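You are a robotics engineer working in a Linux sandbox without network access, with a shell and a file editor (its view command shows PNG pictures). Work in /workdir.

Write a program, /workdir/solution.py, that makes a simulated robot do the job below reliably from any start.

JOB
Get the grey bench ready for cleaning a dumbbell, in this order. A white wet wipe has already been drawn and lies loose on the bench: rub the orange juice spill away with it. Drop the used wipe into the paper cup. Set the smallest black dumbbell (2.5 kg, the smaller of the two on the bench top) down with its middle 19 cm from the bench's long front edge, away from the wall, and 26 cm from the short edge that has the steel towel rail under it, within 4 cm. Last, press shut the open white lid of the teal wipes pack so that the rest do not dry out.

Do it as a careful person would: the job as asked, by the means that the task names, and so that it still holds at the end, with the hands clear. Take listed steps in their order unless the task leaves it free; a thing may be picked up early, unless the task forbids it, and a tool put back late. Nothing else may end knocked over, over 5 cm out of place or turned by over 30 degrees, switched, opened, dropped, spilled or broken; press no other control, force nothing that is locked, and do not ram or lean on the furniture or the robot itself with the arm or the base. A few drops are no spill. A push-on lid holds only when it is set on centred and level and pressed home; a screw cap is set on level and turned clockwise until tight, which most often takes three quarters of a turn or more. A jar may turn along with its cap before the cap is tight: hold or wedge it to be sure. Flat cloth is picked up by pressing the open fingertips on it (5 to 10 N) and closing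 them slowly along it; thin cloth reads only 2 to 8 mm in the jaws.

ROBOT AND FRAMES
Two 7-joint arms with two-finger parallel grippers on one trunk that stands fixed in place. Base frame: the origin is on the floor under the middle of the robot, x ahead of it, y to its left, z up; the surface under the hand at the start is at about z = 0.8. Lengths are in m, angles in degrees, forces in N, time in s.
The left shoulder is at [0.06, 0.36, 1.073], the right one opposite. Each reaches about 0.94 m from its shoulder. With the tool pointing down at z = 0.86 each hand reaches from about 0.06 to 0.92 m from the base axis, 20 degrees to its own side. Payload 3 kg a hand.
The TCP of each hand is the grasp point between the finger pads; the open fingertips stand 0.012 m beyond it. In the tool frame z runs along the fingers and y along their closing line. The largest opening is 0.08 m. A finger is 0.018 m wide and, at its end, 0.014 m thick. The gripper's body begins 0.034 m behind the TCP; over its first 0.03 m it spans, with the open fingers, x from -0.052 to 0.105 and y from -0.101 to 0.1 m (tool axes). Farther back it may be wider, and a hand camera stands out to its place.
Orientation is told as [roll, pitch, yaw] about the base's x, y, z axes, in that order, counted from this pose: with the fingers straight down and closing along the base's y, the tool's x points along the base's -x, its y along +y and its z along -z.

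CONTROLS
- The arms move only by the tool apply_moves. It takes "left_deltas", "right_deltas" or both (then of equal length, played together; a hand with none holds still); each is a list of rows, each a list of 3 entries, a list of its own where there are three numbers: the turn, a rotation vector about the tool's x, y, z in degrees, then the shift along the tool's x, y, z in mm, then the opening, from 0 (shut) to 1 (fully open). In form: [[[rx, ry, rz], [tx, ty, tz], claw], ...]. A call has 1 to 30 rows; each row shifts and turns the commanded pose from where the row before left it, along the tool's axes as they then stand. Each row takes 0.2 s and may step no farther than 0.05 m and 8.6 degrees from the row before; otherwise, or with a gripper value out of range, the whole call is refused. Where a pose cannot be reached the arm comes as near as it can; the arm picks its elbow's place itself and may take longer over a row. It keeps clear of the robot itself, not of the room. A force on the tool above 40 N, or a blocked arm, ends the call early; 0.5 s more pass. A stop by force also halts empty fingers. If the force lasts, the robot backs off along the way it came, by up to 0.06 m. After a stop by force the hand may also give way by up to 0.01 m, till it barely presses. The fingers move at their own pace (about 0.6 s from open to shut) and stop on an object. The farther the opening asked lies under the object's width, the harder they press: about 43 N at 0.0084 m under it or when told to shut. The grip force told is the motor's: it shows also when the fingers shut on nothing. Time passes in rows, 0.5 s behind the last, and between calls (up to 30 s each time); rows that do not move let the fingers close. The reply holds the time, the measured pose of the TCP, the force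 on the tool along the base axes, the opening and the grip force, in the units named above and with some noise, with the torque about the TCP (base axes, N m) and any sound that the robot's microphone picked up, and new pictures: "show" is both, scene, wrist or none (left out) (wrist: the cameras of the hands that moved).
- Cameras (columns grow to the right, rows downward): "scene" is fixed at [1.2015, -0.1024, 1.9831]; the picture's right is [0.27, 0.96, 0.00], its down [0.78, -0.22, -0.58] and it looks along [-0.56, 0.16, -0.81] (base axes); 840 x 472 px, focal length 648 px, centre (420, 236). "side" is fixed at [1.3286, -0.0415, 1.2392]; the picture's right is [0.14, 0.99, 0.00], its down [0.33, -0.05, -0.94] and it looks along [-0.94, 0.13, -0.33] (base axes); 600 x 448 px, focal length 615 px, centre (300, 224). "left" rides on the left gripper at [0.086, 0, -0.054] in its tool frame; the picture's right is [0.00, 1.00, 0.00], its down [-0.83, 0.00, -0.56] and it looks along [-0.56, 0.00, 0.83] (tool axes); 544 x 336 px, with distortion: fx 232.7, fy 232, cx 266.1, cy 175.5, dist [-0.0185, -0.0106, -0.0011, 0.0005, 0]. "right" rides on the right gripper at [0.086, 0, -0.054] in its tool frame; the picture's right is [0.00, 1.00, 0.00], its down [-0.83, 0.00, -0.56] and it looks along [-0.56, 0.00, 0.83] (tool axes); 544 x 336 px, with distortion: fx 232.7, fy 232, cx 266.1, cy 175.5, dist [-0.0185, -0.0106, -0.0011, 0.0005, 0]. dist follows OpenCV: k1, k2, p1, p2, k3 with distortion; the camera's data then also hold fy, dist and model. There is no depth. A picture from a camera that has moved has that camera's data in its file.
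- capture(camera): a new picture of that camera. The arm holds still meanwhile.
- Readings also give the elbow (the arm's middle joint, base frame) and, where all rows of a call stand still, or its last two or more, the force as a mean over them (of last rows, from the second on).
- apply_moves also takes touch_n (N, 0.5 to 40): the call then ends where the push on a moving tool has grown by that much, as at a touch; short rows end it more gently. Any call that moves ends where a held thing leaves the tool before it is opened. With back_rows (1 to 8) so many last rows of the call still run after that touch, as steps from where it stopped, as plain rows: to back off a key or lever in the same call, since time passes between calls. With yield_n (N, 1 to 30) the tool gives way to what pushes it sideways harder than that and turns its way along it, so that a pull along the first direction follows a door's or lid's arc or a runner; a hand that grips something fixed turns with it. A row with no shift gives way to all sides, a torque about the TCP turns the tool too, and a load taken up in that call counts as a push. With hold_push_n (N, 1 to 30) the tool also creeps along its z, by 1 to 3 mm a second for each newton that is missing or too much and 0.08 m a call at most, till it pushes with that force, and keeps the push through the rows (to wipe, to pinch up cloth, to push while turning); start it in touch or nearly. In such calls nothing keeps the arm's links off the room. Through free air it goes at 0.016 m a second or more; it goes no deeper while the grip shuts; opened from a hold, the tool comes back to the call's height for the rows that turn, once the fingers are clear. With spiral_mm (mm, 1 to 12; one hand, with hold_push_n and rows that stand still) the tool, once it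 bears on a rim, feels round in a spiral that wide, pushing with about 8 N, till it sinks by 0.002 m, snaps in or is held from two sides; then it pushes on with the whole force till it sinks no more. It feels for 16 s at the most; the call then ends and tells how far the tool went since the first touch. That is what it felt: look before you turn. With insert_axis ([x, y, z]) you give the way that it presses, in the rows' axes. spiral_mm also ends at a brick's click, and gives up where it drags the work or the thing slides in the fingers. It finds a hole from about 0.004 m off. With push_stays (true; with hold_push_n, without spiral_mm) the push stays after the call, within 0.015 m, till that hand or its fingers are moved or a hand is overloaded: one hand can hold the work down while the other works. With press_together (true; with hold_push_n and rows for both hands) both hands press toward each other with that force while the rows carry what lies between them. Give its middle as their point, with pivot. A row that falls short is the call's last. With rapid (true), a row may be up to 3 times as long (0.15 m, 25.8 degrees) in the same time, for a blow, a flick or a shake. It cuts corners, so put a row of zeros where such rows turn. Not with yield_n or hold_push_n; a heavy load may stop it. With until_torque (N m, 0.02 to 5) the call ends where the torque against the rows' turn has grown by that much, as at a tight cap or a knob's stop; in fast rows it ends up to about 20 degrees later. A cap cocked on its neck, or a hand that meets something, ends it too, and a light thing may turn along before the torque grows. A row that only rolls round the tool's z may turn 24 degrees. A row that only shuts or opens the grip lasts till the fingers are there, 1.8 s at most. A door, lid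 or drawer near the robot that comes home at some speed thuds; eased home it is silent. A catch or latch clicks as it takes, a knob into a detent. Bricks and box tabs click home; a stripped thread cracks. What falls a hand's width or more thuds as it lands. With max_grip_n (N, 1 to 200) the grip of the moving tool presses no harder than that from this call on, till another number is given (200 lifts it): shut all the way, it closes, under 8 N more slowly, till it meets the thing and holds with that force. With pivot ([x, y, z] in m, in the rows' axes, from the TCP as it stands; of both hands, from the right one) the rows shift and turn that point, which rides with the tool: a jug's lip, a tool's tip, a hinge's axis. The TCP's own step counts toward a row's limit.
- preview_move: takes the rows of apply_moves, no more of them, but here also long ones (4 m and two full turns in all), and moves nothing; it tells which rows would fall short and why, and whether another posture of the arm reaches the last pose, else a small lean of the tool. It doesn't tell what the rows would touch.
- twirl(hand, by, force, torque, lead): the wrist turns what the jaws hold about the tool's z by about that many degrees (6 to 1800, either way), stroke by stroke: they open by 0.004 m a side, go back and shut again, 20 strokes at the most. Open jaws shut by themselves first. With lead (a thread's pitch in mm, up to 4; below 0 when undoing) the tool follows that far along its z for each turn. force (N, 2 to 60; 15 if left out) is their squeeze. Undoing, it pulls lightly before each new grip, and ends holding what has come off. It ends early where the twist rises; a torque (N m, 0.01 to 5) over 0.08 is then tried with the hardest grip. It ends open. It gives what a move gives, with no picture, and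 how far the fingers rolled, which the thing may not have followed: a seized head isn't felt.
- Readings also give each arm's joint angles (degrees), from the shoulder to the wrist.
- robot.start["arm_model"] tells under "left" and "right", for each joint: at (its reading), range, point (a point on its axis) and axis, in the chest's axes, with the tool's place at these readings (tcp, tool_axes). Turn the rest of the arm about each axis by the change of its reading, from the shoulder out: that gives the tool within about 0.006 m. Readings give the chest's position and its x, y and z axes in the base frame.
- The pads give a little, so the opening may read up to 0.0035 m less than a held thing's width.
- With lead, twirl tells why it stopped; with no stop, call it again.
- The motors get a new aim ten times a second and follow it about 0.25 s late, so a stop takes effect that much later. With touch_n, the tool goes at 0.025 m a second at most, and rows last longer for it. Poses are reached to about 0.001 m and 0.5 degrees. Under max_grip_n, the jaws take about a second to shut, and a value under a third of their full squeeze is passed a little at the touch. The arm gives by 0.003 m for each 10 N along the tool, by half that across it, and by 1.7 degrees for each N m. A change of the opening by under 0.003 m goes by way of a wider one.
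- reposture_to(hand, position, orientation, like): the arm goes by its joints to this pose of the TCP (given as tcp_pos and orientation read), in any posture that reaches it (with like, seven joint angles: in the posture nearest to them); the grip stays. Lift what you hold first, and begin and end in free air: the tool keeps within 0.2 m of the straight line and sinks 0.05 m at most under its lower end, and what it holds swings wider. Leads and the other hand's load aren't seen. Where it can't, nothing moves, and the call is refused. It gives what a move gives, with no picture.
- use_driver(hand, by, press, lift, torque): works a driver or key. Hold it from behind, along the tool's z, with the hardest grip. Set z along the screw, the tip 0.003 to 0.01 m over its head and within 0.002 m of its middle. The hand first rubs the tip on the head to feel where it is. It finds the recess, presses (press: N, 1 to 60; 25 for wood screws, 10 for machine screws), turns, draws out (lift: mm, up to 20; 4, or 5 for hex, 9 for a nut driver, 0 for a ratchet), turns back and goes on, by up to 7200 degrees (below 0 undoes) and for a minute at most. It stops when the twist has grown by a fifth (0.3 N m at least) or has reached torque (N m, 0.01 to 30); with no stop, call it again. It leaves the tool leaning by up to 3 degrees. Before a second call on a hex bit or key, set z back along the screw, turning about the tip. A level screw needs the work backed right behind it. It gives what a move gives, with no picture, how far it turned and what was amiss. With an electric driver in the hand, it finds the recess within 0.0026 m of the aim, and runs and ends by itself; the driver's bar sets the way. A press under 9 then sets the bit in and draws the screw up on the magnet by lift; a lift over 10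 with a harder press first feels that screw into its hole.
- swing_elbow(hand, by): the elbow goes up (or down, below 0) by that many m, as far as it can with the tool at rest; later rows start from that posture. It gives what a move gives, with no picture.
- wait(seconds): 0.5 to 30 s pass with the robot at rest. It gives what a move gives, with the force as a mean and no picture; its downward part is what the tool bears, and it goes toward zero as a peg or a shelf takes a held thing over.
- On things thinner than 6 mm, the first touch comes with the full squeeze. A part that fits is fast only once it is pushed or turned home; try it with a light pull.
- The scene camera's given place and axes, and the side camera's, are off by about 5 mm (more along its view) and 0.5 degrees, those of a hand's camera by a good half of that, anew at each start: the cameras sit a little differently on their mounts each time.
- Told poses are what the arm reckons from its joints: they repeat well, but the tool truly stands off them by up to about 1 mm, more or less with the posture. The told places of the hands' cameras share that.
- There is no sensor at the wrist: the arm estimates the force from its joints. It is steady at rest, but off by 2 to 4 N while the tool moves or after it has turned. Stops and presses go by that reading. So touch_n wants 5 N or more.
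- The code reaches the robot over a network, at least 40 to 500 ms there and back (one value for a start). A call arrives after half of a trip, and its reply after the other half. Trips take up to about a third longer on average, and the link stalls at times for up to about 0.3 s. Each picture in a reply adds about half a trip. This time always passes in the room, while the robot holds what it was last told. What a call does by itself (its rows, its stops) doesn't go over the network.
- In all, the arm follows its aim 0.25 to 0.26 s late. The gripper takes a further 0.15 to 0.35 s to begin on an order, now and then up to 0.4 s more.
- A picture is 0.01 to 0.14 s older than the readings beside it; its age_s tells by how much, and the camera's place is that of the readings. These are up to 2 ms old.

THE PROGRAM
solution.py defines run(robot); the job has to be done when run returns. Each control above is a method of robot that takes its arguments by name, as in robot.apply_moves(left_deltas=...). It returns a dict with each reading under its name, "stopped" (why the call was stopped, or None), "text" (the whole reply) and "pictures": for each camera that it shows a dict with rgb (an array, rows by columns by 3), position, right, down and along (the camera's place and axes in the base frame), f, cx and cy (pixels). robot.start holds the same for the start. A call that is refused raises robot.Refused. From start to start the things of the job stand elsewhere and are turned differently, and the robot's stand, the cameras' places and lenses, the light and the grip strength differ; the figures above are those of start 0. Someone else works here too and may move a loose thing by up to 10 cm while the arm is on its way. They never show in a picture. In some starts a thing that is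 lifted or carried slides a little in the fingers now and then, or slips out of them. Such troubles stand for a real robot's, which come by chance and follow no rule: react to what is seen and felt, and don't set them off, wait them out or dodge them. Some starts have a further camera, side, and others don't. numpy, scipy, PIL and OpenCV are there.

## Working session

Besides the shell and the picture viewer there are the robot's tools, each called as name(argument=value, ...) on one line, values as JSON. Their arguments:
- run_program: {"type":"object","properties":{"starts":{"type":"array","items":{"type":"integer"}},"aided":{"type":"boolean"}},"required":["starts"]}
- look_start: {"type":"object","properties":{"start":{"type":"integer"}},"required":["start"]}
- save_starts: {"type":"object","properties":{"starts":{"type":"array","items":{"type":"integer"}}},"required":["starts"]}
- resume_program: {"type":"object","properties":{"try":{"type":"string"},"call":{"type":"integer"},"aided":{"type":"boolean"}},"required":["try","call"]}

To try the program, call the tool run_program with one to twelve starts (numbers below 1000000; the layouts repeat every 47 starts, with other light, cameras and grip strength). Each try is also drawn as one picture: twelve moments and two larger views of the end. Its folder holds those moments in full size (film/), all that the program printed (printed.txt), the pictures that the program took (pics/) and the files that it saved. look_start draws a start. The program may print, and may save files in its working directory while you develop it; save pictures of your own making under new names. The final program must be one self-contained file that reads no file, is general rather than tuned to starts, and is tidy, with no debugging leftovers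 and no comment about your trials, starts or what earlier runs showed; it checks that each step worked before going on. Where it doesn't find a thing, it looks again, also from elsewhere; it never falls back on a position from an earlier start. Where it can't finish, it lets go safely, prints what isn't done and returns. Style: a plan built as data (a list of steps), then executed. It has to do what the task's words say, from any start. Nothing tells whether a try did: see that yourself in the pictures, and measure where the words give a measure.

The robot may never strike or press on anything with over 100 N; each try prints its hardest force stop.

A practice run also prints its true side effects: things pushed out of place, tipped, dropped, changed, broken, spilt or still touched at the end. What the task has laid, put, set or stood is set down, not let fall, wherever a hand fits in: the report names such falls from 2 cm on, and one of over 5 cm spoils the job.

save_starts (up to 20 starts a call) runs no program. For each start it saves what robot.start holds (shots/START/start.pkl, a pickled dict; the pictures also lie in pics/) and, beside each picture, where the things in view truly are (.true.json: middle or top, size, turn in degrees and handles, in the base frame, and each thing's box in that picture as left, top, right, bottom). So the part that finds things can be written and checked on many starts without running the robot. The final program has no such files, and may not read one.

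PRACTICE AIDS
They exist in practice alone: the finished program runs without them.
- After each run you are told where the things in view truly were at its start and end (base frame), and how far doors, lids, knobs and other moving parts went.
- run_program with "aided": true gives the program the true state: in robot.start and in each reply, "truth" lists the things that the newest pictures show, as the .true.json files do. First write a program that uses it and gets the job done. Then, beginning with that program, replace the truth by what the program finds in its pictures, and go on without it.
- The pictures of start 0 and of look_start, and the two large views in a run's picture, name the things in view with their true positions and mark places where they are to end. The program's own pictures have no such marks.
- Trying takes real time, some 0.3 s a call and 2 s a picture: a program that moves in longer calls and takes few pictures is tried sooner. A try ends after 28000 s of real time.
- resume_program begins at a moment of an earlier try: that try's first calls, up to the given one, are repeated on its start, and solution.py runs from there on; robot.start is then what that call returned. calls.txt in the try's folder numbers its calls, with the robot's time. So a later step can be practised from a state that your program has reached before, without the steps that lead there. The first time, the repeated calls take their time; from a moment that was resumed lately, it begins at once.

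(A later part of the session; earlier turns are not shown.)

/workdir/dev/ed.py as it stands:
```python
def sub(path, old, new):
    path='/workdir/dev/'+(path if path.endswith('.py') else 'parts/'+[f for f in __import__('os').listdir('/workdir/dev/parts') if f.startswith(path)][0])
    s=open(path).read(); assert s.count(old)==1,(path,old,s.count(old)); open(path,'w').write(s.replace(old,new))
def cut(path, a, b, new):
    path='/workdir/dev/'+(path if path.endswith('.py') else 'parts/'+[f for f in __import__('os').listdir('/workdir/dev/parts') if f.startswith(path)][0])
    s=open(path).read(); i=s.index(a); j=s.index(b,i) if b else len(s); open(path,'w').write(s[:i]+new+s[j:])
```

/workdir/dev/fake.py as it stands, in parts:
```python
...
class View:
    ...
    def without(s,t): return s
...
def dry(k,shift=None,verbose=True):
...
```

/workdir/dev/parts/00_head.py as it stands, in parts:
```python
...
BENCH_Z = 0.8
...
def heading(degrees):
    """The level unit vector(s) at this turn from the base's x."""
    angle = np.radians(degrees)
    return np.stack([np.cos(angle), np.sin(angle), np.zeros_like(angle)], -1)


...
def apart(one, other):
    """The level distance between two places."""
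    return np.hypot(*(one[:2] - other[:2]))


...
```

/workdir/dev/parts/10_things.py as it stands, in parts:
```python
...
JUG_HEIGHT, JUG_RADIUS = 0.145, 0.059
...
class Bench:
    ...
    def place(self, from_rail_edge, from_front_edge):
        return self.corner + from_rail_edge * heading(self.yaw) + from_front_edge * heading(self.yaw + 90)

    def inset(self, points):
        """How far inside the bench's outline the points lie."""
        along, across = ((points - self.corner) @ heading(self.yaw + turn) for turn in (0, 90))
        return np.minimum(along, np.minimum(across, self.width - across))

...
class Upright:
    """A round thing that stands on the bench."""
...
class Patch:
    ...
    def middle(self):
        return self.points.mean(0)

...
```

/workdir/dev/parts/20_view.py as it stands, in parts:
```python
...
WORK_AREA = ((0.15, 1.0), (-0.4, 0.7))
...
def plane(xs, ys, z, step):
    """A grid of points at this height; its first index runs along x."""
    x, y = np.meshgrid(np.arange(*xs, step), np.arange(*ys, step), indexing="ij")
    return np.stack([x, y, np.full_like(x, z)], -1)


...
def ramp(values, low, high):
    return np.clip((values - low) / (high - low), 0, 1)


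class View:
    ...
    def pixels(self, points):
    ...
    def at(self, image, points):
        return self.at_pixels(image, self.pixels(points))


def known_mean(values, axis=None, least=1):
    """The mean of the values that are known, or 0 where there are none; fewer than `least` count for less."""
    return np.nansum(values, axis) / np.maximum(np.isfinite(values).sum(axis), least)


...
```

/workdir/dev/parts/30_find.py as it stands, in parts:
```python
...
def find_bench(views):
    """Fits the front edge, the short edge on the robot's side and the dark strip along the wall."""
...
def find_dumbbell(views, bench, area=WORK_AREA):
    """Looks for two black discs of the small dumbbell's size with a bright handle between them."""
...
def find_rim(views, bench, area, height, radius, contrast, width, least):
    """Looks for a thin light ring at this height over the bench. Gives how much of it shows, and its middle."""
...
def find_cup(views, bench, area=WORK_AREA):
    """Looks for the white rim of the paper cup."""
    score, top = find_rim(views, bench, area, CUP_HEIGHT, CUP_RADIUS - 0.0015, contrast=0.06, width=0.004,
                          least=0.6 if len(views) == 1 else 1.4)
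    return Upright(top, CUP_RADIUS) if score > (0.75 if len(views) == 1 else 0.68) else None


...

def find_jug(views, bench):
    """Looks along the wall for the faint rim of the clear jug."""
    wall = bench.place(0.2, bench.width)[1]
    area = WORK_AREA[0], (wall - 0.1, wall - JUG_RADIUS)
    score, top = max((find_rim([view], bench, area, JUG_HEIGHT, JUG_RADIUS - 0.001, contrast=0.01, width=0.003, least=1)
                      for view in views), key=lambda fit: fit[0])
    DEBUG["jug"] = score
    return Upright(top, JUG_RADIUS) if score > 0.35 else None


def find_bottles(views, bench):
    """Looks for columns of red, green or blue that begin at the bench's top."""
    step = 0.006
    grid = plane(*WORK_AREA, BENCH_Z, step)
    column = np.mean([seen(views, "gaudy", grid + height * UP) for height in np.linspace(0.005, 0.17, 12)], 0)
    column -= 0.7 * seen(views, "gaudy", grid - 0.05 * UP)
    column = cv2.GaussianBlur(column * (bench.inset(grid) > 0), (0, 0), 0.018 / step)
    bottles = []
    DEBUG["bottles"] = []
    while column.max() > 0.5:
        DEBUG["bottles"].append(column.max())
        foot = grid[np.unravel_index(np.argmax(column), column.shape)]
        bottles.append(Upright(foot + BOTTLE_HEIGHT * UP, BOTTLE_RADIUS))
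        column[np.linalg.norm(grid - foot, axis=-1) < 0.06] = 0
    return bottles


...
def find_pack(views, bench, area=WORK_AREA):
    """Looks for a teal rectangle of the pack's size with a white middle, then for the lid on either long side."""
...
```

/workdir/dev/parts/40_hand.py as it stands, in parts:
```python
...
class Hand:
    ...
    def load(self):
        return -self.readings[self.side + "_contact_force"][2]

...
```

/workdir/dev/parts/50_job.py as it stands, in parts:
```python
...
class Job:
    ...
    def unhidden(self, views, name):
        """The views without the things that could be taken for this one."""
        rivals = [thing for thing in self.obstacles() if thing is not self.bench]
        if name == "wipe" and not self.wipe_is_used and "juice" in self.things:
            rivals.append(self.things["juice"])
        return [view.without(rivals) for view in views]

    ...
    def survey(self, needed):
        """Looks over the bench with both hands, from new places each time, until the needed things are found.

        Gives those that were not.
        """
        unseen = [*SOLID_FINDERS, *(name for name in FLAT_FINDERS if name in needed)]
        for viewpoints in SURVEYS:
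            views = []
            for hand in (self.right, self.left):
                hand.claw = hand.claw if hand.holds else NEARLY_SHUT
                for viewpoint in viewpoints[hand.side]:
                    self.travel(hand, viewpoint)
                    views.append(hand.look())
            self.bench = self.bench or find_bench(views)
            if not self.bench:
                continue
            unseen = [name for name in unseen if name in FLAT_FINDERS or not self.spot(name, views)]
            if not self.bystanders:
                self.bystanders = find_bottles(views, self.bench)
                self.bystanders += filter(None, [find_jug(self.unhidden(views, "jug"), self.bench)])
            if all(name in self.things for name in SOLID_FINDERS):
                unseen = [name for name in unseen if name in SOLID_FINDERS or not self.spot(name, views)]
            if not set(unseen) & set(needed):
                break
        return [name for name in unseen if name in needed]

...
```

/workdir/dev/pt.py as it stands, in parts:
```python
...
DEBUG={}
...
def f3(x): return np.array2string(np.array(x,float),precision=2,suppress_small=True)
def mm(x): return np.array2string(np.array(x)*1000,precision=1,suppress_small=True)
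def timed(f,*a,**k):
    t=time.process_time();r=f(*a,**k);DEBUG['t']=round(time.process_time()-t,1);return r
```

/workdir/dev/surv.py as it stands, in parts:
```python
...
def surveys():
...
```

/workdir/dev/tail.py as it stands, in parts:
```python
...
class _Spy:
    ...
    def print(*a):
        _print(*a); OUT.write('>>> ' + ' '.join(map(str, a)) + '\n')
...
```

```bash
cd /workdir && cat dev/t8.py dev/surv.py dev/pt.py dev/ed.py dev/fake.py; ls; ls runs 2>/dev/null | tail -20
```

```text
exec(open('dev/surv.py').read())
ims=[];keep=[]
for d,log,T,V,o in surveys():
    B=find_bench(V);C=find_cup(V,B);P=find_pack(V,B);D=find_dumbbell(V,B);bt=find_bottles(V,B)
    W=[v.without([C,P,D]+bt) for v in V]
    J=find_jug(W,B); top=o+[.12,.685,.145]
    s=[find_rim([w],B,around(top,0.008),JUG_HEIGHT,JUG_RADIUS-.001,.01,.003,1)[0] for w in W]
    print(d[5:],mm(B.corner-o)[:],round(B.yaw,2),round(B.width,3),J and mm(J.middle-top),f3(DEBUG['jug']),f3(s),len(bt))
    keep.append((d,W,B,top))
    v=V[3]; g=plane(*around(top,0.1),top[2],0.001); im=np.nan_to_num(v.at(v.light,g)); im=im-cv2.GaussianBlur(im,(0,0),6)
    ims.append(np.clip(128+im*900,0,255).astype(np.uint8)[:200,:200])
while len(ims)%7: ims.append(ims[0]*0)
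cv2.imwrite('view/a.png',np.vstack([np.hstack(ims[i:i+7]) for i in range(0,len(ims),7)]))
pickle.dump(keep,open('/tmp/jug.pkl','wb'))
exec(open('dev/pt.py').read())
def surveys():
    for d in sorted(glob.glob('runs/0*')):
        if not os.path.exists(d+'/log.pkl') or d[5:8] in ('008','011') or int(d[5:8])<7: continue
        log=loadlog(d)
        if 'truth' not in log[0][1]: continue
        T=alltruth(log);g={}
        if d[5:8]=='007': V=views_of(log,SURVEY[::-1],g); V=[V[2],V[0],V[3],V[1]]
        else:
            V=[]
            for c,r in log[:4]:
                cam=list(r['pictures'])[0]; v=View(r,cam,g.get(cam)); g.setdefault(cam,v.grey); V.append(v)
        b=T['cleaning bench top']['top'] if 'cleaning bench top' in T else truth(int(d.split('start')[1])%47)['cleaning bench top']['top']
        yield d,log,T,V,np.array([b[0]-.7,b[1]-.38,.8])
import sys,time,glob; sys.path.insert(0,'dev')
from util import *
src=''.join(open(f).read() for f in sorted(glob.glob('dev/parts/[0-3]*.py')))
DEBUG={}
exec(src)
def views_of(log,pairs,greys):
    L=dict(log);out=[]
    for tag,cam in pairs:
        v=View(L[tag],cam,greys.get(cam));greys.setdefault(cam,v.grey);out.append(v)
    return out
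SURVEY=[('B','left'),('B','right'),('A','left'),('A','right')]
def f3(x): return np.array2string(np.array(x,float),precision=2,suppress_small=True)
def mm(x): return np.array2string(np.array(x)*1000,precision=1,suppress_small=True)
def timed(f,*a,**k):
    t=time.process_time();r=f(*a,**k);DEBUG['t']=round(time.process_time()-t,1);return r
def sub(path, old, new):
    path='/workdir/dev/'+(path if path.endswith('.py') else 'parts/'+[f for f in __import__('os').listdir('/workdir/dev/parts') if f.startswith(path)][0])
    s=open(path).read(); assert s.count(old)==1,(path,old,s.count(old)); open(path,'w').write(s.replace(old,new))
def cut(path, a, b, new):
    path='/workdir/dev/'+(path if path.endswith('.py') else 'parts/'+[f for f in __import__('os').listdir('/workdir/dev/parts') if f.startswith(path)][0])
    s=open(path).read(); i=s.index(a); j=s.index(b,i) if b else len(s); open(path,'w').write(s[:i]+new+s[j:])
"""Offline dry run: kinematic fake robot, finders replaced by truth. usage: fake.py start..."""
import sys,time,glob; sys.path.insert(0,'dev')
import util,numpy as np
src=''.join(open(f).read() for f in sorted(glob.glob('dev/parts/[0-7]*.py')))
DEBUG={}
exec(src)
class Refused(Exception): pass
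class Fake:
    Refused=Refused
    def __init__(s,k,shift=None):
        st=util.start(k);T=util.truth(k);s.pics=st['pictures']
        b=T['cleaning bench top']['top'];o=np.array([b[0]-.7,b[1]-.38,.8]);s.bench=Bench(o,0.,.76)
        g=lambda n,d:(np.array(T[n]['centre']),T[n].get('yaw',0)) if n in T else d
        c,y=g('short two and a half kilo dumbbell',(o+[.1,.14,.054],90));s.W={'dumbbell':Dumbbell(c,y+90)}
        c,y=g('paper cup',None);s.W['cup']=Upright(np.r_[c[:2],.912],CUP_RADIUS)
        c,y=g('wipes pack',(np.array(T['rack wipes pack lid']['centre'])-[0,.06,0] if 'rack wipes pack lid' in T else o+[.1,.4,0],0));s.W['pack']=Pack(np.r_[c[:2],.85],90.,120)
        G=plane((-.05,.05),(-.055,.055),0,.002).reshape(-1,3)
        s.W['wipe']=Patch(G[(G[:,0]/.044)**2+(G[:,1]/.053)**2<1]+o+[.38,.243,.012])
        s.W['juice']=Patch(G[(G[:,0]/.026)**2+(G[:,1]/.032)**2<1]+o+[.259,.188,0])
        s.by=[Upright(o+[.4,.69,.27],.05),Upright(o+[.56,.66,.27],.05)];s.jug=Upright(o+[.105,.681,.145],.059)
        if shift: shift(s)
        s.P={h:np.array(st[h+'_tcp_pos']) for h in SHOULDERS};s.R={h:util.toolR(st[h+'_orientation']) for h in SHOULDERS}
        s.w={h:.08 for h in SHOULDERS};s.held={h:None for h in SHOULDERS};s.t=0;s.calls=0;s.shots=0;s.start=s.reply();s.worst={}
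    def reply(s,stopped=None,**k):
        r={'stopped':stopped,'time':s.t,'text':'',**k}
        for h in SHOULDERS:
            r[h+'_tcp_pos']=s.P[h].tolist();r[h+'_orientation']=Rotation.from_matrix(s.R[h]@DOWN).as_euler('xyz',degrees=True).tolist()
            r[h+'_width']=s.w[h];r[h+'_joint angles']=[0]*7;r[h+'_contact_force']=[0,0,0];r[h+'_elbow']=(SHOULDERS[h]+[0,0,.3]).tolist()
        return r
    def apply_moves(s,left_deltas=None,right_deltas=None,touch_n=None,hold_push_n=None,**k):
        h='left' if left_deltas else 'right';rows=left_deltas or right_deltas;s.calls+=1;s.t+=.5;extra={}
        if len(rows)>30: raise Refused('rows')
        for rv,tr,claw in rows:
            if np.linalg.norm(rv)>8.6 or np.linalg.norm(tr)>50: raise Refused('long row %s %s'%(rv,tr))
        for rv,tr,claw in rows:
            s.t+=max(.2,np.linalg.norm(tr)/25 if touch_n else 0)
            s.P[h]=s.P[h]+s.R[h]@np.array(tr)/1000;s.R[h]=s.R[h]@Rotation.from_rotvec(rv,degrees=True).as_matrix()
            if claw==0 and not s.held[h]:
                for n,w in(('wipe',.003),('dumbbell',.034)):
                    if np.linalg.norm(s.W[n].middle-s.P[h])<.02: s.held[h]=n;s.w[h]=w
            if claw>0: s.held[h]=None
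            if not s.held[h]: s.w[h]=claw*.08
            if s.held[h]=='dumbbell': s.W['dumbbell']=Dumbbell(s.P[h].copy(),np.degrees(np.arctan2(s.R[h][1,0],s.R[h][0,0])))
            if hold_push_n: s.W['juice']=None
            pts=s.P[h]+hand_points(s.w[h]/.08)@s.R[h].T
            for n,th in [*[(n,s.W[n]) for n in('cup','pack','dumbbell')],('jug',s.jug),('bottle',s.by[0]),('spray',s.by[1]),('wall',s.bench)]:
                d=th.distance(pts).min()
                if apart(s.P[h],getattr(th,'middle',np.zeros(2)))>(.12 if n=='pack' else .02): s.worst[n]=min(s.worst.get(n,1),d)
            s.worst['arm']=min(s.worst.get('arm',1),s.bench.distance(arm_points(h,read_pose(s.reply(),h,0))).min())
            floor=.853 if s.held[h]=='dumbbell' else .866 if apart(s.P[h],s.W['pack'].middle)<.04 else .813
            if touch_n and s.P[h][2]<floor:
                s.P[h][2]=floor
                if floor==.866: s.W['pack'].lid_angle=0;extra={'heard':'click'}
                return s.reply('the force on the tool changed by as much as was asked',**extra)
        return s.reply()
    def wait(s,seconds): s.t+=seconds;return s.reply()
    def capture(s,camera): s.shots+=1;return {'pictures':s.pics}
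    def preview_move(s,**k): return {'text':'every row is in reach'}
class View:
    grey=1
    def __init__(s,*a): pass
    def hide(s,p): pass
    def without(s,t): return s
    def shows(s,t): return isinstance(t,Patch)
def dry(k,shift=None,verbose=True):
    global find_bench,find_bottles,find_jug,print,cup_holds_wipe,find_drops,shows_label
    F=Fake(k,shift);out=[]
    find_bench=lambda v:F.bench;find_bottles=lambda v,b:list(F.by);find_jug=lambda v,b:F.jug;cup_holds_wipe=lambda *a:True;find_drops=lambda *a:F.W['juice'];shows_label=lambda *a:not F.W['pack'].lid_angle
    for D in(SOLID_FINDERS,FLAT_FINDERS):
        for n in D: D[n]=lambda v,b,a,n=n:copy.copy(F.W[n])
    ch=_choose
    def spy(hand,options,points,things,yaw=None):
        way=ch(hand,options,points,things,yaw);nm=sys._getframe(1).f_code.co_qualname.split('.')[0]
        if nm!='Job':
            line='%s[%.0f %.0f %.0f g%.0f]'%(nm[:6],*way[0][3:],1000*gaps(way,points,things,hand.side).min())
            if line not in out: out.append(line)
        return way
    Hand.choose=spy
    import builtins
    print=lambda *a:out.append('!'+' '.join(a)) if a[0]!='Done:' else None
    t=time.process_time();run(F);print=builtins.print
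    if verbose: print(k,'t=%.0f calls=%d shots=%d cpu=%.0f'%(F.t,F.calls,F.shots,time.process_time()-t),*out,{n:round(d*1000) for n,d in F.worst.items() if d<.02})
    return F,out
_choose=Hand.choose
if __name__=='__main__':
    for k in sys.argv[1:]: dry(int(k))
dev
pics
runs
shots
solution.py
start0
view
009_start1
009_start18
009_start9
010_start13
010_start2
010_start55
010_start59
010_start6
010_start62
010_start66
010_start7
011_start55
012_start17
012_start3
012_start48
012_start51
012_start55
012_start57
012_start61
012_start65
```

```bash
cd /workdir && ls -la /tmp/jug.pkl && cat > dev/t9.py <<'EOF'
exec(open('dev/pt.py').read())
import pickle
K=pickle.load(open('/tmp/jug.pkl','rb'))
def ringmap(view,area,height,radius,contrast,width,blur=0.5,tang=0):
    step, margin = 0.002, radius + 0.01
    grid = plane(*[(low - margin, high + margin) for low, high in area], BENCH_Z + height, step)
    outs = heading(np.arange(0, 360, 7.5))[:, 1::-1] / step
    light = view.at(cv2.GaussianBlur(view.light, (0, 0), blur), grid)
    total=0;count=0
    for out in outs:
        inner, on, outer = (cv2.warpAffine(light, np.c_[np.eye(2), -by * out], light.shape[::-1],borderValue=np.nan) for by in (radius - width, radius, radius + width))
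        if tang==0: gain = np.clip((on - (inner + outer) / 2) / contrast, -1, 1) * (np.abs(inner - outer) < 25 * contrast)
        elif tang==1: gain = np.clip((on - np.maximum(inner,outer)) / contrast, -1, 1)*(np.abs(inner - outer) < 25 * contrast)
        elif tang==2: gain = np.clip((on - (inner + outer) / 2) / contrast, -1, 1) * (np.abs(inner - outer) < 8 * contrast)
        total=total+np.nan_to_num(gain);count=count+np.isfinite(gain)
    return grid,total/len(outs)
for blur,contrast,width,tang,mx in [(.5,.01,.003,0,5),(.5,.01,.003,0,1),(.7,.01,.003,0,1),(.7,.015,.004,0,1),(.7,.015,.004,2,1),(.7,.01,.004,1,1),(.5,.02,.003,0,1),(.9,.01,.004,0,1),(.9,.01,.004,2,1)]:
    res=[]
    for d,W,B,top in K:
        wall=B.place(.2,B.width)[1]; area=WORK_AREA[0],(wall-.1,wall-JUG_RADIUS)
        g,s=ringmap(W[3],area,JUG_HEIGHT,JUG_RADIUS-.001,contrast,width,blur,tang)
        s=s*(B.inset(g)>.02)
        near=np.linalg.norm(g-(top+[-.013,-.003,0]),axis=-1)
        res.append((s[near<.012].max(),s[near>.03].max()))
    res=np.array(res)
    print(blur,contrast,width,tang,'true min %.2f med %.2f  false max %.2f med %.2f  min margin %.2f'%(res[:,0].min(),np.median(res[:,0]),res[:,1].max(),np.median(res[:,1]),(res[:,0]-res[:,1]).min()), f3(np.sort(res[:,0]-res[:,1])[:5]))
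EOF
python3 dev/t9.py
```

```text
-rw-r--r-- 1 agent agent 572567768 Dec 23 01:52 /tmp/jug.pkl
0.5 0.01 0.003 0 true min 0.27 med 0.61  false max 0.50 med 0.42  min margin -0.10 [-0.1   0.01  0.03  0.03  0.08]
0.5 0.01 0.003 0 true min 0.27 med 0.61  false max 0.50 med 0.42  min margin -0.10 [-0.1   0.01  0.03  0.03  0.08]
0.7 0.01 0.003 0 true min 0.27 med 0.64  false max 0.50 med 0.42  min margin -0.10 [-0.1   0.04  0.06  0.08  0.1 ]
0.7 0.015 0.004 0 true min 0.33 med 0.67  false max 0.52 med 0.43  min margin -0.10 [-0.1   0.09  0.09  0.1   0.1 ]
0.7 0.015 0.004 2 true min 0.26 med 0.55  false max 0.45 med 0.37  min margin -0.09 [-0.09  0.02  0.03  0.04  0.05]
0.7 0.01 0.004 1 true min -0.29 med 0.02  false max 0.13 med 0.07  min margin -0.31 [-0.31 -0.19 -0.18 -0.18 -0.17]
0.5 0.02 0.003 0 true min 0.25 med 0.57  false max 0.41 med 0.35  min margin -0.05 [-0.05  0.04  0.07  0.11  0.11]
0.9 0.01 0.004 0 true min 0.32 med 0.69  false max 0.57 med 0.47  min margin -0.14 [-0.14  0.05  0.1   0.1   0.1 ]
0.9 0.01 0.004 2 true min 0.16 med 0.45  false max 0.46 med 0.38  min margin -0.19 [-0.19 -0.09 -0.04 -0.03 -0.  ]
```

```bash
cd /workdir && cat > dev/t10.py <<'EOF'
exec(open('dev/pt.py').read())
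import pickle
K=pickle.load(open('/tmp/jug.pkl','rb'))
ims=[]
for d,W,B,top in K:
    if d[5:] in ('012_start65','010_start7','012_start3','012_start17'):
        v=W[3]
        im=np.clip(np.exp(v.light)*150,0,255).astype(np.uint8)
        im=cv2.cvtColor(im,cv2.COLOR_GRAY2BGR); im[v.usable==0]//=2
        p=v.pixels(top); print(d,p,v.place)
        x,y=p.astype(int); x0=max(x-130,0);y0=max(y-90,0)
        c=np.zeros((180,260,3),np.uint8); cc=im[y0:y0+180,x0:x0+260]; c[:cc.shape[0],:cc.shape[1]]=cc
        ims.append(cv2.resize(c,None,fx=2.6,fy=2.6,interpolation=cv2.INTER_CUBIC))
cv2.imwrite('view/a.png',np.vstack([np.hstack(ims[:2]),np.hstack(ims[2:4])]))
EOF
python3 dev/t10.py
```

```text
runs/010_start7 [369.9297 184.2558] [0.4198 0.3009 1.2607]
runs/012_start17 [405.5593 183.9515] [0.4202 0.2993 1.261 ]
runs/012_start3 [370.7045 185.7159] [0.4196 0.3002 1.2612]
runs/012_start65 [444.5404 149.4838] [0.4194 0.2998 1.2619]
```

View /workdir/view/a.png

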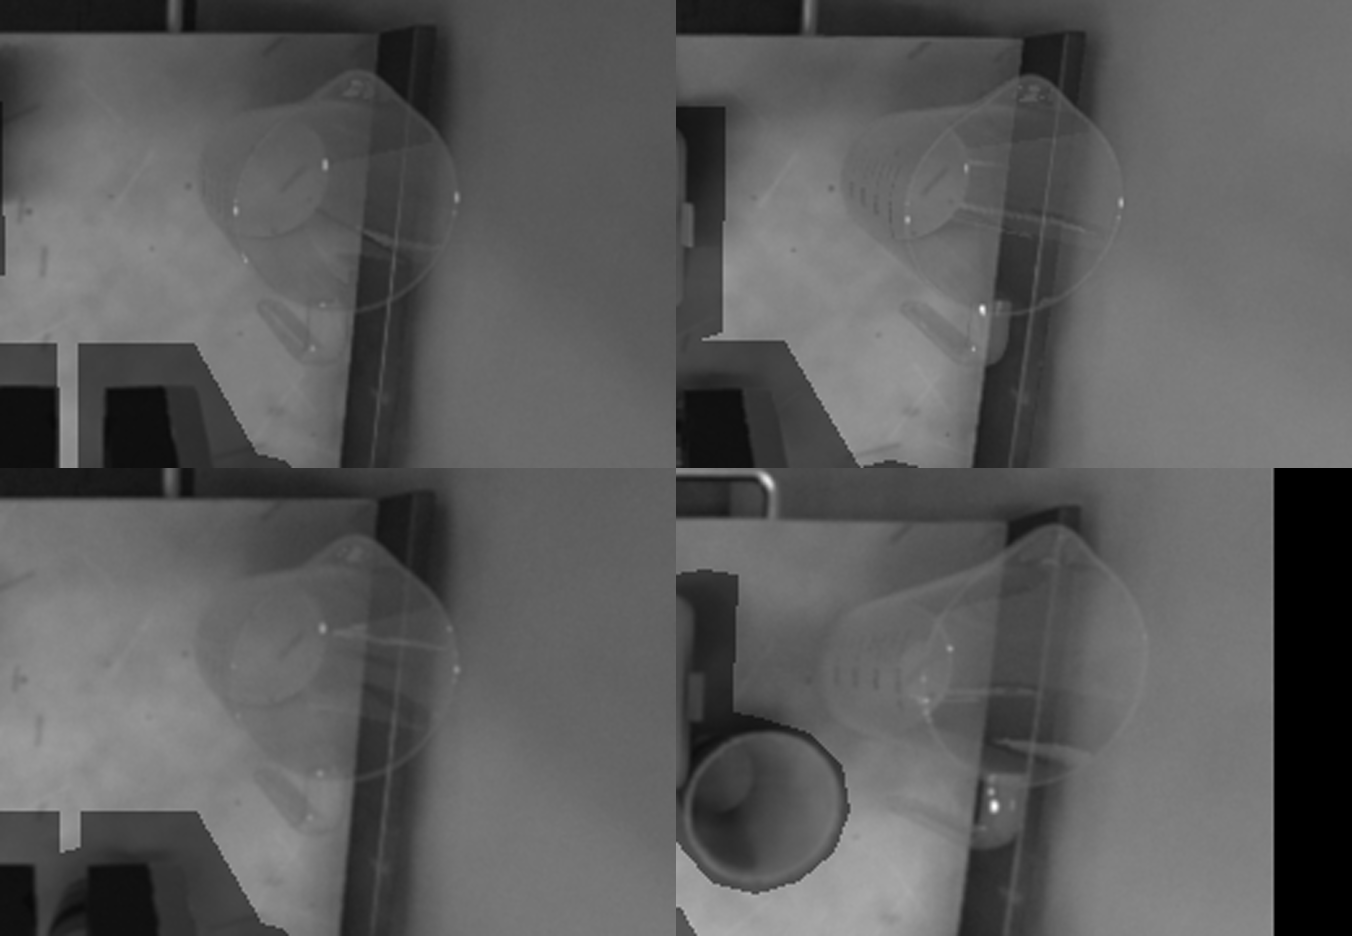

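```bash
cd /workdir && cat > dev/t10.py <<'EOF'
exec(open('dev/pt.py').read())
import pickle
K=pickle.load(open('/tmp/jug.pkl','rb'))
rows=[]
for d,W,B,top in K:
    row=[]
    for v in W[2:4]:
        al=np.arange(-0.02,0.6,0.002); 
        pts=B.place(al[None,:,None],np.arange(B.width-0.01,B.width+0.05,0.002)[:,None,None])
        im=v.at(v.light,pts)
        im=np.where(np.isfinite(im),np.clip((im+1.9)*130,0,255),255).astype(np.uint8)
        row.append(im); row.append(im[:,:5]*0)
    rows.append(np.hstack(row)); rows.append(rows[-1][:2]*0+255)
cv2.imwrite('view/a.png',cv2.resize(np.vstack(rows),None,fx=2,fy=1.2))
EOF
python3 dev/t10.py
```

```text
(no output)
```

View /workdir/view/a.png

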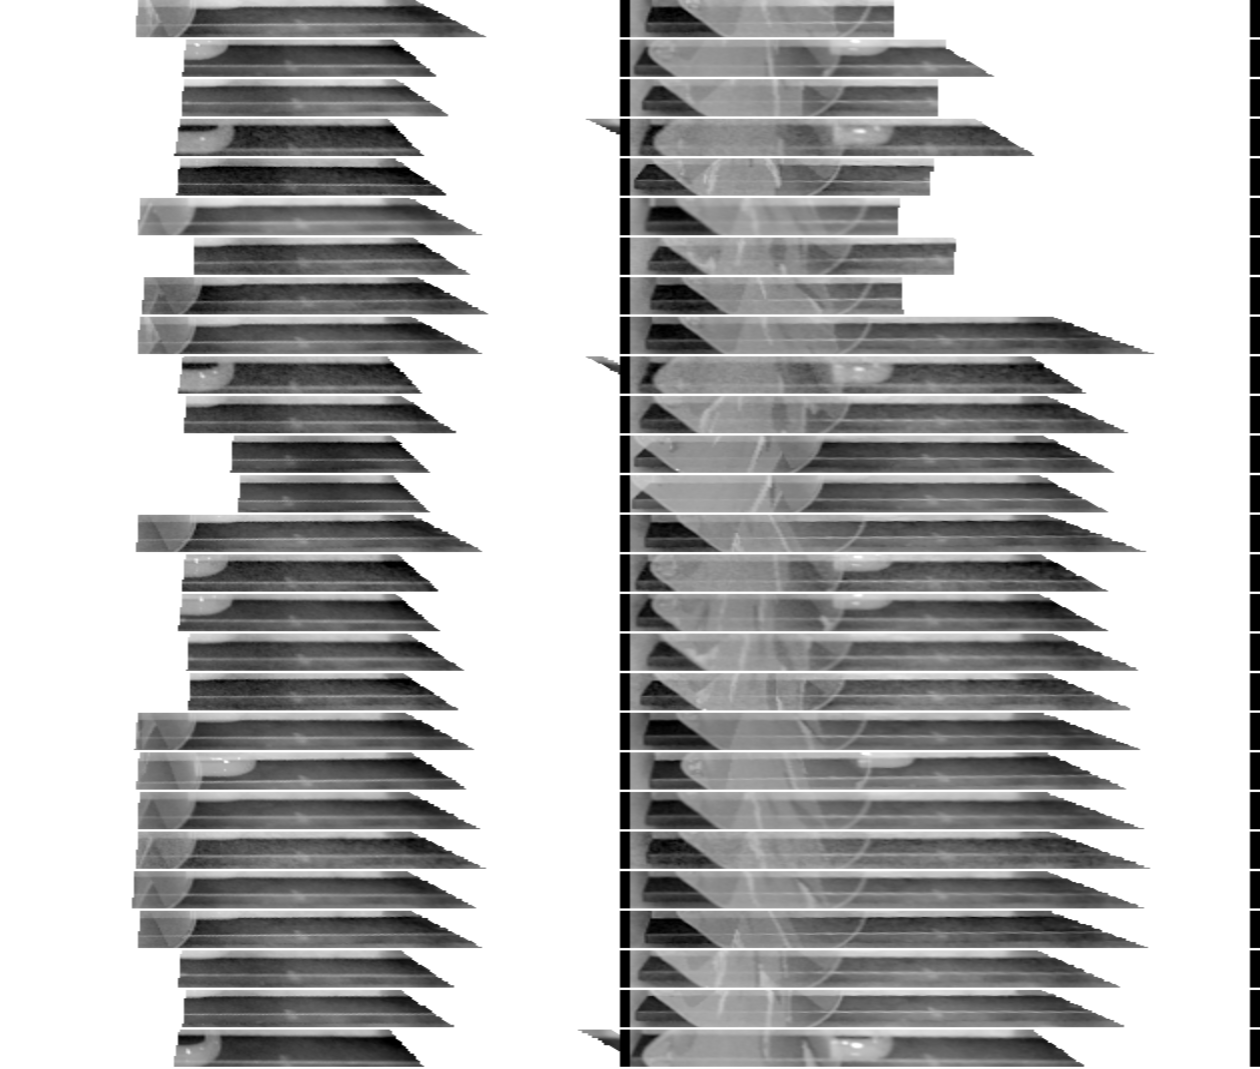

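```bash
cd /workdir && python3 - <<'EOF'
import sys; sys.path.insert(0,'dev')
from ed import *
cut('30','def find_jug(','def find_bottles(','''def find_jug(views, bench):
    """The clear jug lightens the dark strip along the wall behind it. Its faint rim is looked for in front of that."""
    strip = bench.place(np.arange(0.01, 0.6, 0.002)[:, None], bench.width + 0.01)
    veils = []
    for view in views:
        light = view.at(view.light, strip)
        darkest = np.percentile(np.nan_to_num(light), 10)
        veils.append(ndimage.uniform_filter1d(np.nan_to_num(light - darkest), 50, mode="constant"))
    which, where = np.unravel_index(np.argmax(veils), np.shape(veils))
    DEBUG["veil"] = np.max(veils, 1), which
    if np.max(veils) < 0.15:
        return None
    view = views[which]
    x = (strip[where] + (view.place - strip[where]) * JUG_HEIGHT / (view.place[2] - BENCH_Z))[0]
    area = (x - 0.02, x + 0.02), (strip[where, 1] - 0.11, strip[where, 1] - JUG_RADIUS)
    score, top = find_rim([view], bench, area, JUG_HEIGHT, JUG_RADIUS - 0.001, contrast=0.015, width=0.004, least=1)
    DEBUG["jug"] = score, x
    return Upright(top, JUG_RADIUS)


''')
EOF
cat > dev/t10.py <<'EOF'
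exec(open('dev/pt.py').read())
import pickle
K=pickle.load(open('/tmp/jug.pkl','rb'))
for d,W,B,top in K:
    J=find_jug(W,B); ref=top+[-.013,-.003,0]
    print(d[5:],f3(DEBUG['veil'][0]),DEBUG['veil'][1],J and mm(J.middle-ref),f3(DEBUG['jug'][0]),mm(DEBUG['jug'][1]-ref[0]))
EOF
python3 dev/t10.py
```

```text
007_start1 [0.09 0.   0.41 0.38] 2 [80.  -2.4  0. ] 0.34 52.1
007_start12 [0.08 0.   0.37 0.48] 3 [-6.3 -1.2  0. ] 0.72 -35.1
007_start15 [0.15 0.   0.13 0.5 ] 3 [ 4. -5.  0.] 0.73 -18.9
007_start18 [0.03 0.   0.31 0.56] 3 [-2.6 -3.2  0. ] 0.61 57.7
007_start19 [0.15 0.   0.16 0.5 ] 3 [ 2.8 -0.9  0. ] 0.63 -16.7
007_start54 [0.54 0.   0.38 0.43] 0 [81.8 22.2  0. ] 0.23 63.2
007_start56 [0.16 0.   0.17 0.47] 3 [-0.3 -2.3  0. ] 0.73 -31.7
007_start8 [0.33 0.   0.31 0.41] 3 [-2.   0.6  0. ] 0.55 -32.
009_start1 [0.15 0.   0.4  0.71] 3 [1.7 1.1 0. ] 0.48 -30.5
009_start18 [0.06 0.   0.25 0.69] 3 [-2.9 -2.5  0. ] 0.57 57.7
009_start9 [0.29 0.   0.19 0.74] 3 [0.8 5.4 0. ] 0.51 -30.6
010_start13 [0.15 0.   0.08 0.78] 3 [2.4 3.3 0. ] 0.71 -14.6
010_start2 [0.12 0.   0.07 0.7 ] 3 [-1.9  4.1  0. ] 0.76 -14.5
010_start55 [0.3  0.   0.29 0.67] 3 [-2.4 -0.2  0. ] 0.47 -32.5
010_start59 [0.21 0.   0.41 0.69] 3 [-2.6  4.6  0. ] 0.62 -33.6
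010_start6 [0.09 0.   0.43 0.69] 3 [-1.  -0.7  0. ] 0.73 -28.4
010_start62 [0.35 0.   0.13 0.75] 3 [3.2 0.8 0. ] 0.76 -26.5
010_start66 [0.09 0.   0.15 0.65] 3 [-1.1 -5.1  0. ] 0.71 -30.6
010_start7 [0.47 0.   0.36 0.66] 3 [-0.5  3.6  0. ] 0.55 -30.8
012_start17 [0.16 0.   0.79 0.72] 2 [-0.3  2.8  0. ] 0.38 62.2
012_start3 [0.42 0.   0.36 0.68] 3 [-1.3  2.6  0. ] 0.53 -34.1
012_start48 [0.46 0.   0.35 0.7 ] 3 [2.9 1.2 0. ] 0.46 -28.3
012_start51 [0.36 0.   0.32 0.67] 3 [ 0.2 -0.6  0. ] 0.49 -28.8
012_start55 [0.35 0.   0.29 0.66] 3 [-55.5  -1.2   0. ] 0.45 -32.5
012_start57 [0.21 0.   0.12 0.69] 3 [ 1.6 -0.8  0. ] 0.79 -24.1
012_start61 [0.17 0.   0.13 0.65] 3 [ 0.4 -2.9  0. ] 0.62 -22.8
012_start65 [0.05 0.   0.22 0.77] 3 [-1.5 12.   0. ] 0.39 60.2
```

```bash
cd /workdir && python3 - <<'EOF'
import sys; sys.path.insert(0,'dev')
from ed import *
cut('30','def find_jug(','def find_bottles(','''def find_jug(views, bench):
    """Looks along the wall for the faint rim of the clear jug, which also lightens the dark strip behind it."""
    strip = bench.place(np.arange(0.01, 0.6, 0.002)[:, None], bench.width + 0.01)
    fits = []
    for view, x in itertools.product(views, np.arange(strip[0, 0] + JUG_RADIUS, strip[-1, 0], 0.04)):
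        light = view.at(view.light, strip)
        at_rim = strip + (view.place - strip) * JUG_HEIGHT / (view.place[2] - BENCH_Z)
        veil = light[np.abs(at_rim[:, 0] - x) < 0.04] - np.percentile(np.nan_to_num(light), 10)
        if len(veil) and known_mean(ramp(veil, 0.15, 0.35), least=len(veil)) > 0.7:
            area = (x - 0.02, x + 0.02), (strip[0, 1] - 0.11, strip[0, 1] - JUG_RADIUS)
            fits.append(find_rim([view], bench, area, JUG_HEIGHT, JUG_RADIUS - 0.001, 0.015, 0.004, least=1))
            DEBUG["jugs"].append((views.index(view), known_mean(ramp(veil, 0.15, 0.35), least=len(veil)), *fits[-1]))
    score, top = max(fits, key=lambda fit: fit[0], default=(0, None))
    DEBUG["jug"] = score
    return Upright(top, JUG_RADIUS) if score > 0.25 else None


''')
EOF
cat > dev/t10.py <<'EOF'
exec(open('dev/pt.py').read())
import pickle
K=pickle.load(open('/tmp/jug.pkl','rb'))
for d,W,B,top in K:
    DEBUG['jugs']=[]
    J=timed(find_jug,W,B); ref=top+[-.013,-.003,0]
    false=[(round(s,2),v,round(vl,2),int((t-ref)[0]*1000)) for v,vl,s,t in DEBUG['jugs'] if apart(t,ref)>.025]
    print(d[5:],J and mm(J.middle-ref),f3(DEBUG['jug']),len(DEBUG['jugs']),DEBUG['t'],sorted(false)[-2:])
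EOF
python3 dev/t10.py
```

```text
007_start1 [1.9 1.4 0. ] 0.6 2 0.0 []
007_start12 [-6.2 -1.2  0. ] 0.7 1 0.0 []
007_start15 [ 3.9 -4.8  0. ] 0.69 2 0.0 []
007_start18 [-3.  -3.4  0. ] 0.84 3 0.0 []
007_start19 [ 2.7 -1.3  0. ] 0.6 1 0.0 []
007_start54 [-1.7  3.7  0. ] 0.41 1 0.0 []
007_start56 [-0.1 -2.5  0. ] 0.84 2 0.0 []
007_start8 [-2.3  0.9  0. ] 0.56 2 0.0 [(np.float64(0.4), 3, np.float64(0.77), -60)]
009_start1 [1.5 1.2 0. ] 0.65 3 0.0 [(np.float64(0.44), 3, np.float64(0.83), -67)]
009_start18 [-3.1 -3.1  0. ] 0.81 3 0.0 []
009_start9 [1.9 5.5 0. ] 0.55 3 0.0 [(np.float64(0.47), 3, np.float64(0.78), 43)]
010_start13 [2.4 3.1 0. ] 0.75 2 0.0 []
010_start2 [-1.8  4.3  0. ] 0.72 2 0.0 []
010_start55 [-2.4 -0.   0. ] 0.62 2 0.0 [(np.float64(0.44), 3, np.float64(0.86), -73)]
010_start59 [-2.3  4.6  0. ] 0.78 3 0.0 []
010_start6 [-1. -1.  0.] 0.77 4 0.0 []
010_start62 [3.3 0.8 0. ] 0.84 3 0.0 []
010_start66 [-1.  -5.3  0. ] 0.79 2 0.0 []
010_start7 [-0.3  3.6  0. ] 0.7 3 0.0 []
012_start17 [-1.2 -0.   0. ] 0.75 6 0.1 [(np.float64(0.44), 3, np.float64(0.7), 53)]
012_start3 [-0.9  2.7  0. ] 0.56 4 0.1 [(np.float64(0.22), 0, np.float64(0.75), 360)]
012_start48 [2.9 1.1 0. ] 0.54 3 0.0 [(np.float64(0.42), 3, np.float64(0.83), -79)]
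012_start51 [ 0.8 -0.5  0. ] 0.61 4 0.0 [(np.float64(0.24), 0, np.float64(1.0), 431)]
012_start55 [-2.5 -0.2  0. ] 0.62 3 0.0 [(np.float64(0.18), 0, np.float64(0.75), 305), (np.float64(0.41), 3, np.float64(0.84), -56)]
012_start57 [ 1.7 -1.   0. ] 0.79 3 0.0 []
012_start61 [ 0.4 -3.   0. ] 0.57 2 0.0 []
012_start65 [-48.  -11.6   0. ] 0.41 3 0.0 [(np.float64(0.39), 3, np.float64(0.99), 62), (np.float64(0.41), 3, np.float64(1.0), -47)]
```

```bash
cd /workdir && cat > dev/t11.py <<'EOF'
exec(open('dev/surv.py').read())
for d,log,T,V,o in surveys():
    if d[5:8] not in('010','012'): continue
    B=find_bench(V);C=find_cup(V,B);P=find_pack(V,B);D=find_dumbbell(V,B);bt=find_bottles(V,B)
    ref=o+[.107,.682,.145];g={'right':V[0].grey,'left':V[2].grey};out=[]
    for c,r in log[3:]:
        cam=list(r['pictures'])[0]
        if cam!='left': continue
        v=View(r,cam,g[cam]).without([C,P]+bt)
        DEBUG['jugs']=[];J=find_jug([v],B)
        if J: out.append('%d:%.2f@%d'%(c,DEBUG['jug'],1000*apart(J.middle,ref)))
    print(d[5:],'cupdist %.2f'%apart(C.middle,ref),*out)
EOF
python3 dev/t11.py
```

```text
010_start13 cupdist 0.54 10:0.75@3 40:0.29@139 76:0.77@3
010_start2 cupdist 0.30 10:0.72@4
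010_start55 cupdist 0.19 10:0.62@2 39:0.40@177 45:0.83@4 60:0.66@2
010_start59 cupdist 0.39 10:0.78@5 82:0.74@5
010_start6 cupdist 0.51 9:0.77@1 71:0.83@2
010_start62 cupdist 0.50 10:0.84@3 40:0.31@152
010_start66 cupdist 0.47 10:0.79@5
010_start7 cupdist 0.31 10:0.70@3
012_start17 cupdist 0.28 10:0.75@1 38:0.35@120 48:0.49@82 66:0.40@2 68:0.78@1 80:0.38@2 82:0.81@2
012_start3 cupdist 0.25 10:0.56@2
012_start48 cupdist 0.20 10:0.54@3 51:0.42@79
012_start51 cupdist 0.20 10:0.61@0 49:0.36@149
012_start55 cupdist 0.19 10:0.62@2
012_start57 cupdist 0.29 10:0.79@2
012_start61 cupdist 0.38 10:0.57@3
012_start65 cupdist 0.14 10:0.41@49 38:0.41@78 45:0.42@6 54:0.41@5
```

```bash
cd /workdir && python3 - <<'EOF'
import sys; sys.path.insert(0,'dev')
from ed import *
cut('30','def find_jug(','def find_bottles(','''def find_jug(views, bench):
    """Looks for the faint rim of the clear jug where it lightens the dark strip along the wall behind it.

    Gives every place that fits about as well as the best.
    """
    strip = bench.place(np.arange(0.01, 0.6, 0.002)[:, None], bench.width + 0.01)
    fits = []
    for view, x in itertools.product(views, np.arange(strip[0, 0] + JUG_RADIUS, strip[-1, 0], 0.04)):
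        light = view.at(view.light, strip)
        at_rim = strip + (view.place - strip) * JUG_HEIGHT / (view.place[2] - BENCH_Z)
        veil = light[np.abs(at_rim[:, 0] - x) < 0.04] - np.percentile(np.nan_to_num(light), 10)
        if known_mean(ramp(veil, 0.15, 0.35), least=max(len(veil), 40)) > 0.7:
            area = (x - 0.02, x + 0.02), (strip[0, 1] - 0.11, strip[0, 1] - JUG_RADIUS)
            fits.append(find_rim([view], bench, area, JUG_HEIGHT, JUG_RADIUS - 0.001, 0.015, 0.004, least=1))
    best = max([0.3] + [score for score, _ in fits])
    DEBUG["jug"] = best
    return [Upright(top, JUG_RADIUS) for score, top in fits if score > best - 0.06]


''')
sub('50','''self.bystanders += filter(None, [find_jug(self.unhidden(views, "jug"), self.bench)])''','''self.bystanders += find_jug(self.unhidden(views, "jug"), self.bench)''')
sub('fake.py','find_jug=lambda v,b:F.jug','find_jug=lambda v,b:getattr(F,"jugs",[F.jug])')
EOF
cat > dev/t10.py <<'EOF'
exec(open('dev/pt.py').read())
import pickle
K=pickle.load(open('/tmp/jug.pkl','rb'))
for d,W,B,top in K:
    J=timed(find_jug,W,B); ref=top+[-.013,-.003,0]
    print(d[5:],[mm(j.middle[:2]-ref[:2]) for j in J],f3(DEBUG['jug']),DEBUG['t'])
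EOF
python3 dev/t10.py
cat > /tmp/f1.py <<'EOF'
import sys; sys.argv=['x']
exec(open('dev/fake.py').read().split("if __name__")[0])
def sh(s): s.jugs=[Upright(s.jug.middle+d,.059) for d in ([-.047,-.011,0],[0,.012,0],[.062,0,0])]
for k in (18,8,1,4): dry(k,sh)
EOF
python3 /tmp/f1.py
```

```text
007_start1 ['[1.9 1.4]'] 0.6 0.0
007_start12 ['[-6.2 -1.2]'] 0.7 0.0
007_start15 ['[ 3.9 -4.8]'] 0.69 0.0
007_start18 ['[-3.  -3.4]'] 0.84 0.0
007_start19 ['[ 2.7 -1.3]'] 0.6 0.0
007_start54 ['[-1.7  3.7]'] 0.41 0.0
007_start56 ['[-0.1 -2.5]'] 0.84 0.0
007_start8 ['[-2.3  0.9]'] 0.56 0.0
009_start1 ['[1.8 1.1]', '[1.5 1.2]'] 0.65 0.0
009_start18 ['[-3.1 -3.1]'] 0.81 0.0
009_start9 ['[1.9 5.5]'] 0.55 0.0
010_start13 ['[2.4 3.1]'] 0.75 0.0
010_start2 ['[-1.8  4.3]'] 0.72 0.0
010_start55 ['[-2.4 -0. ]'] 0.62 0.0
010_start59 ['[-2.3  4.6]'] 0.78 0.0
010_start6 ['[-1. -1.]'] 0.77 0.1
010_start62 ['[3.3 0.8]'] 0.84 0.0
010_start66 ['[-1.  -5.3]'] 0.79 0.0
010_start7 ['[-0.3  3.6]', '[-0.3  3.6]'] 0.7 0.0
012_start17 ['[-1.2 -0. ]'] 0.75 0.1
012_start3 ['[-0.9  2.7]', '[-1.5  2.8]'] 0.56 0.0
012_start48 ['[2.9 1.1]', '[2.5 1.3]'] 0.54 0.0
012_start51 ['[ 0.8 -0.5]', '[ 0.6 -0.5]'] 0.61 0.0
012_start55 ['[-2.5 -0.2]'] 0.62 0.0
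012_start57 ['[ 1.7 -1. ]'] 0.79 0.0
012_start61 ['[ 0.4 -3. ]'] 0.57 0.0
012_start65 ['[-48.  -11.6]', '[ 31.7 -18.8]', '[ 62.2 -14. ]'] 0.41 0.0
18 t=99 calls=50 shots=18 cpu=4 take_w[0 0 0 g30] plan_s[-20 0 0 g29] drop_w[-100 14 -14 g13] place_[95 -1 9 g30] shut_l[-90 -0 -12 g18] {'cup': 18, 'pack': 13}
8 t=106 calls=53 shots=18 cpu=3 take_w[0 0 0 g30] plan_s[-190 0 0 g30] drop_w[10 14 -14 g18] place_[85 1 9 g30] shut_l[-90 -0 -12 g30] {'bottle': 18}
1 t=103 calls=51 shots=18 cpu=2 take_w[0 0 0 g30] plan_s[-190 15 -3 g17] drop_w[-100 -0 -10 g30] place_[7 9 1 g30] shut_l[-100 0 0 g27] {'pack': 16}
4 t=103 calls=52 shots=18 cpu=2 take_w[0 0 0 g30] plan_s[-150 0 0 g21] drop_w[0 7 -7 g24] place_[111 -3 8 g30] shut_l[-90 -0 -12 g27] {}
```

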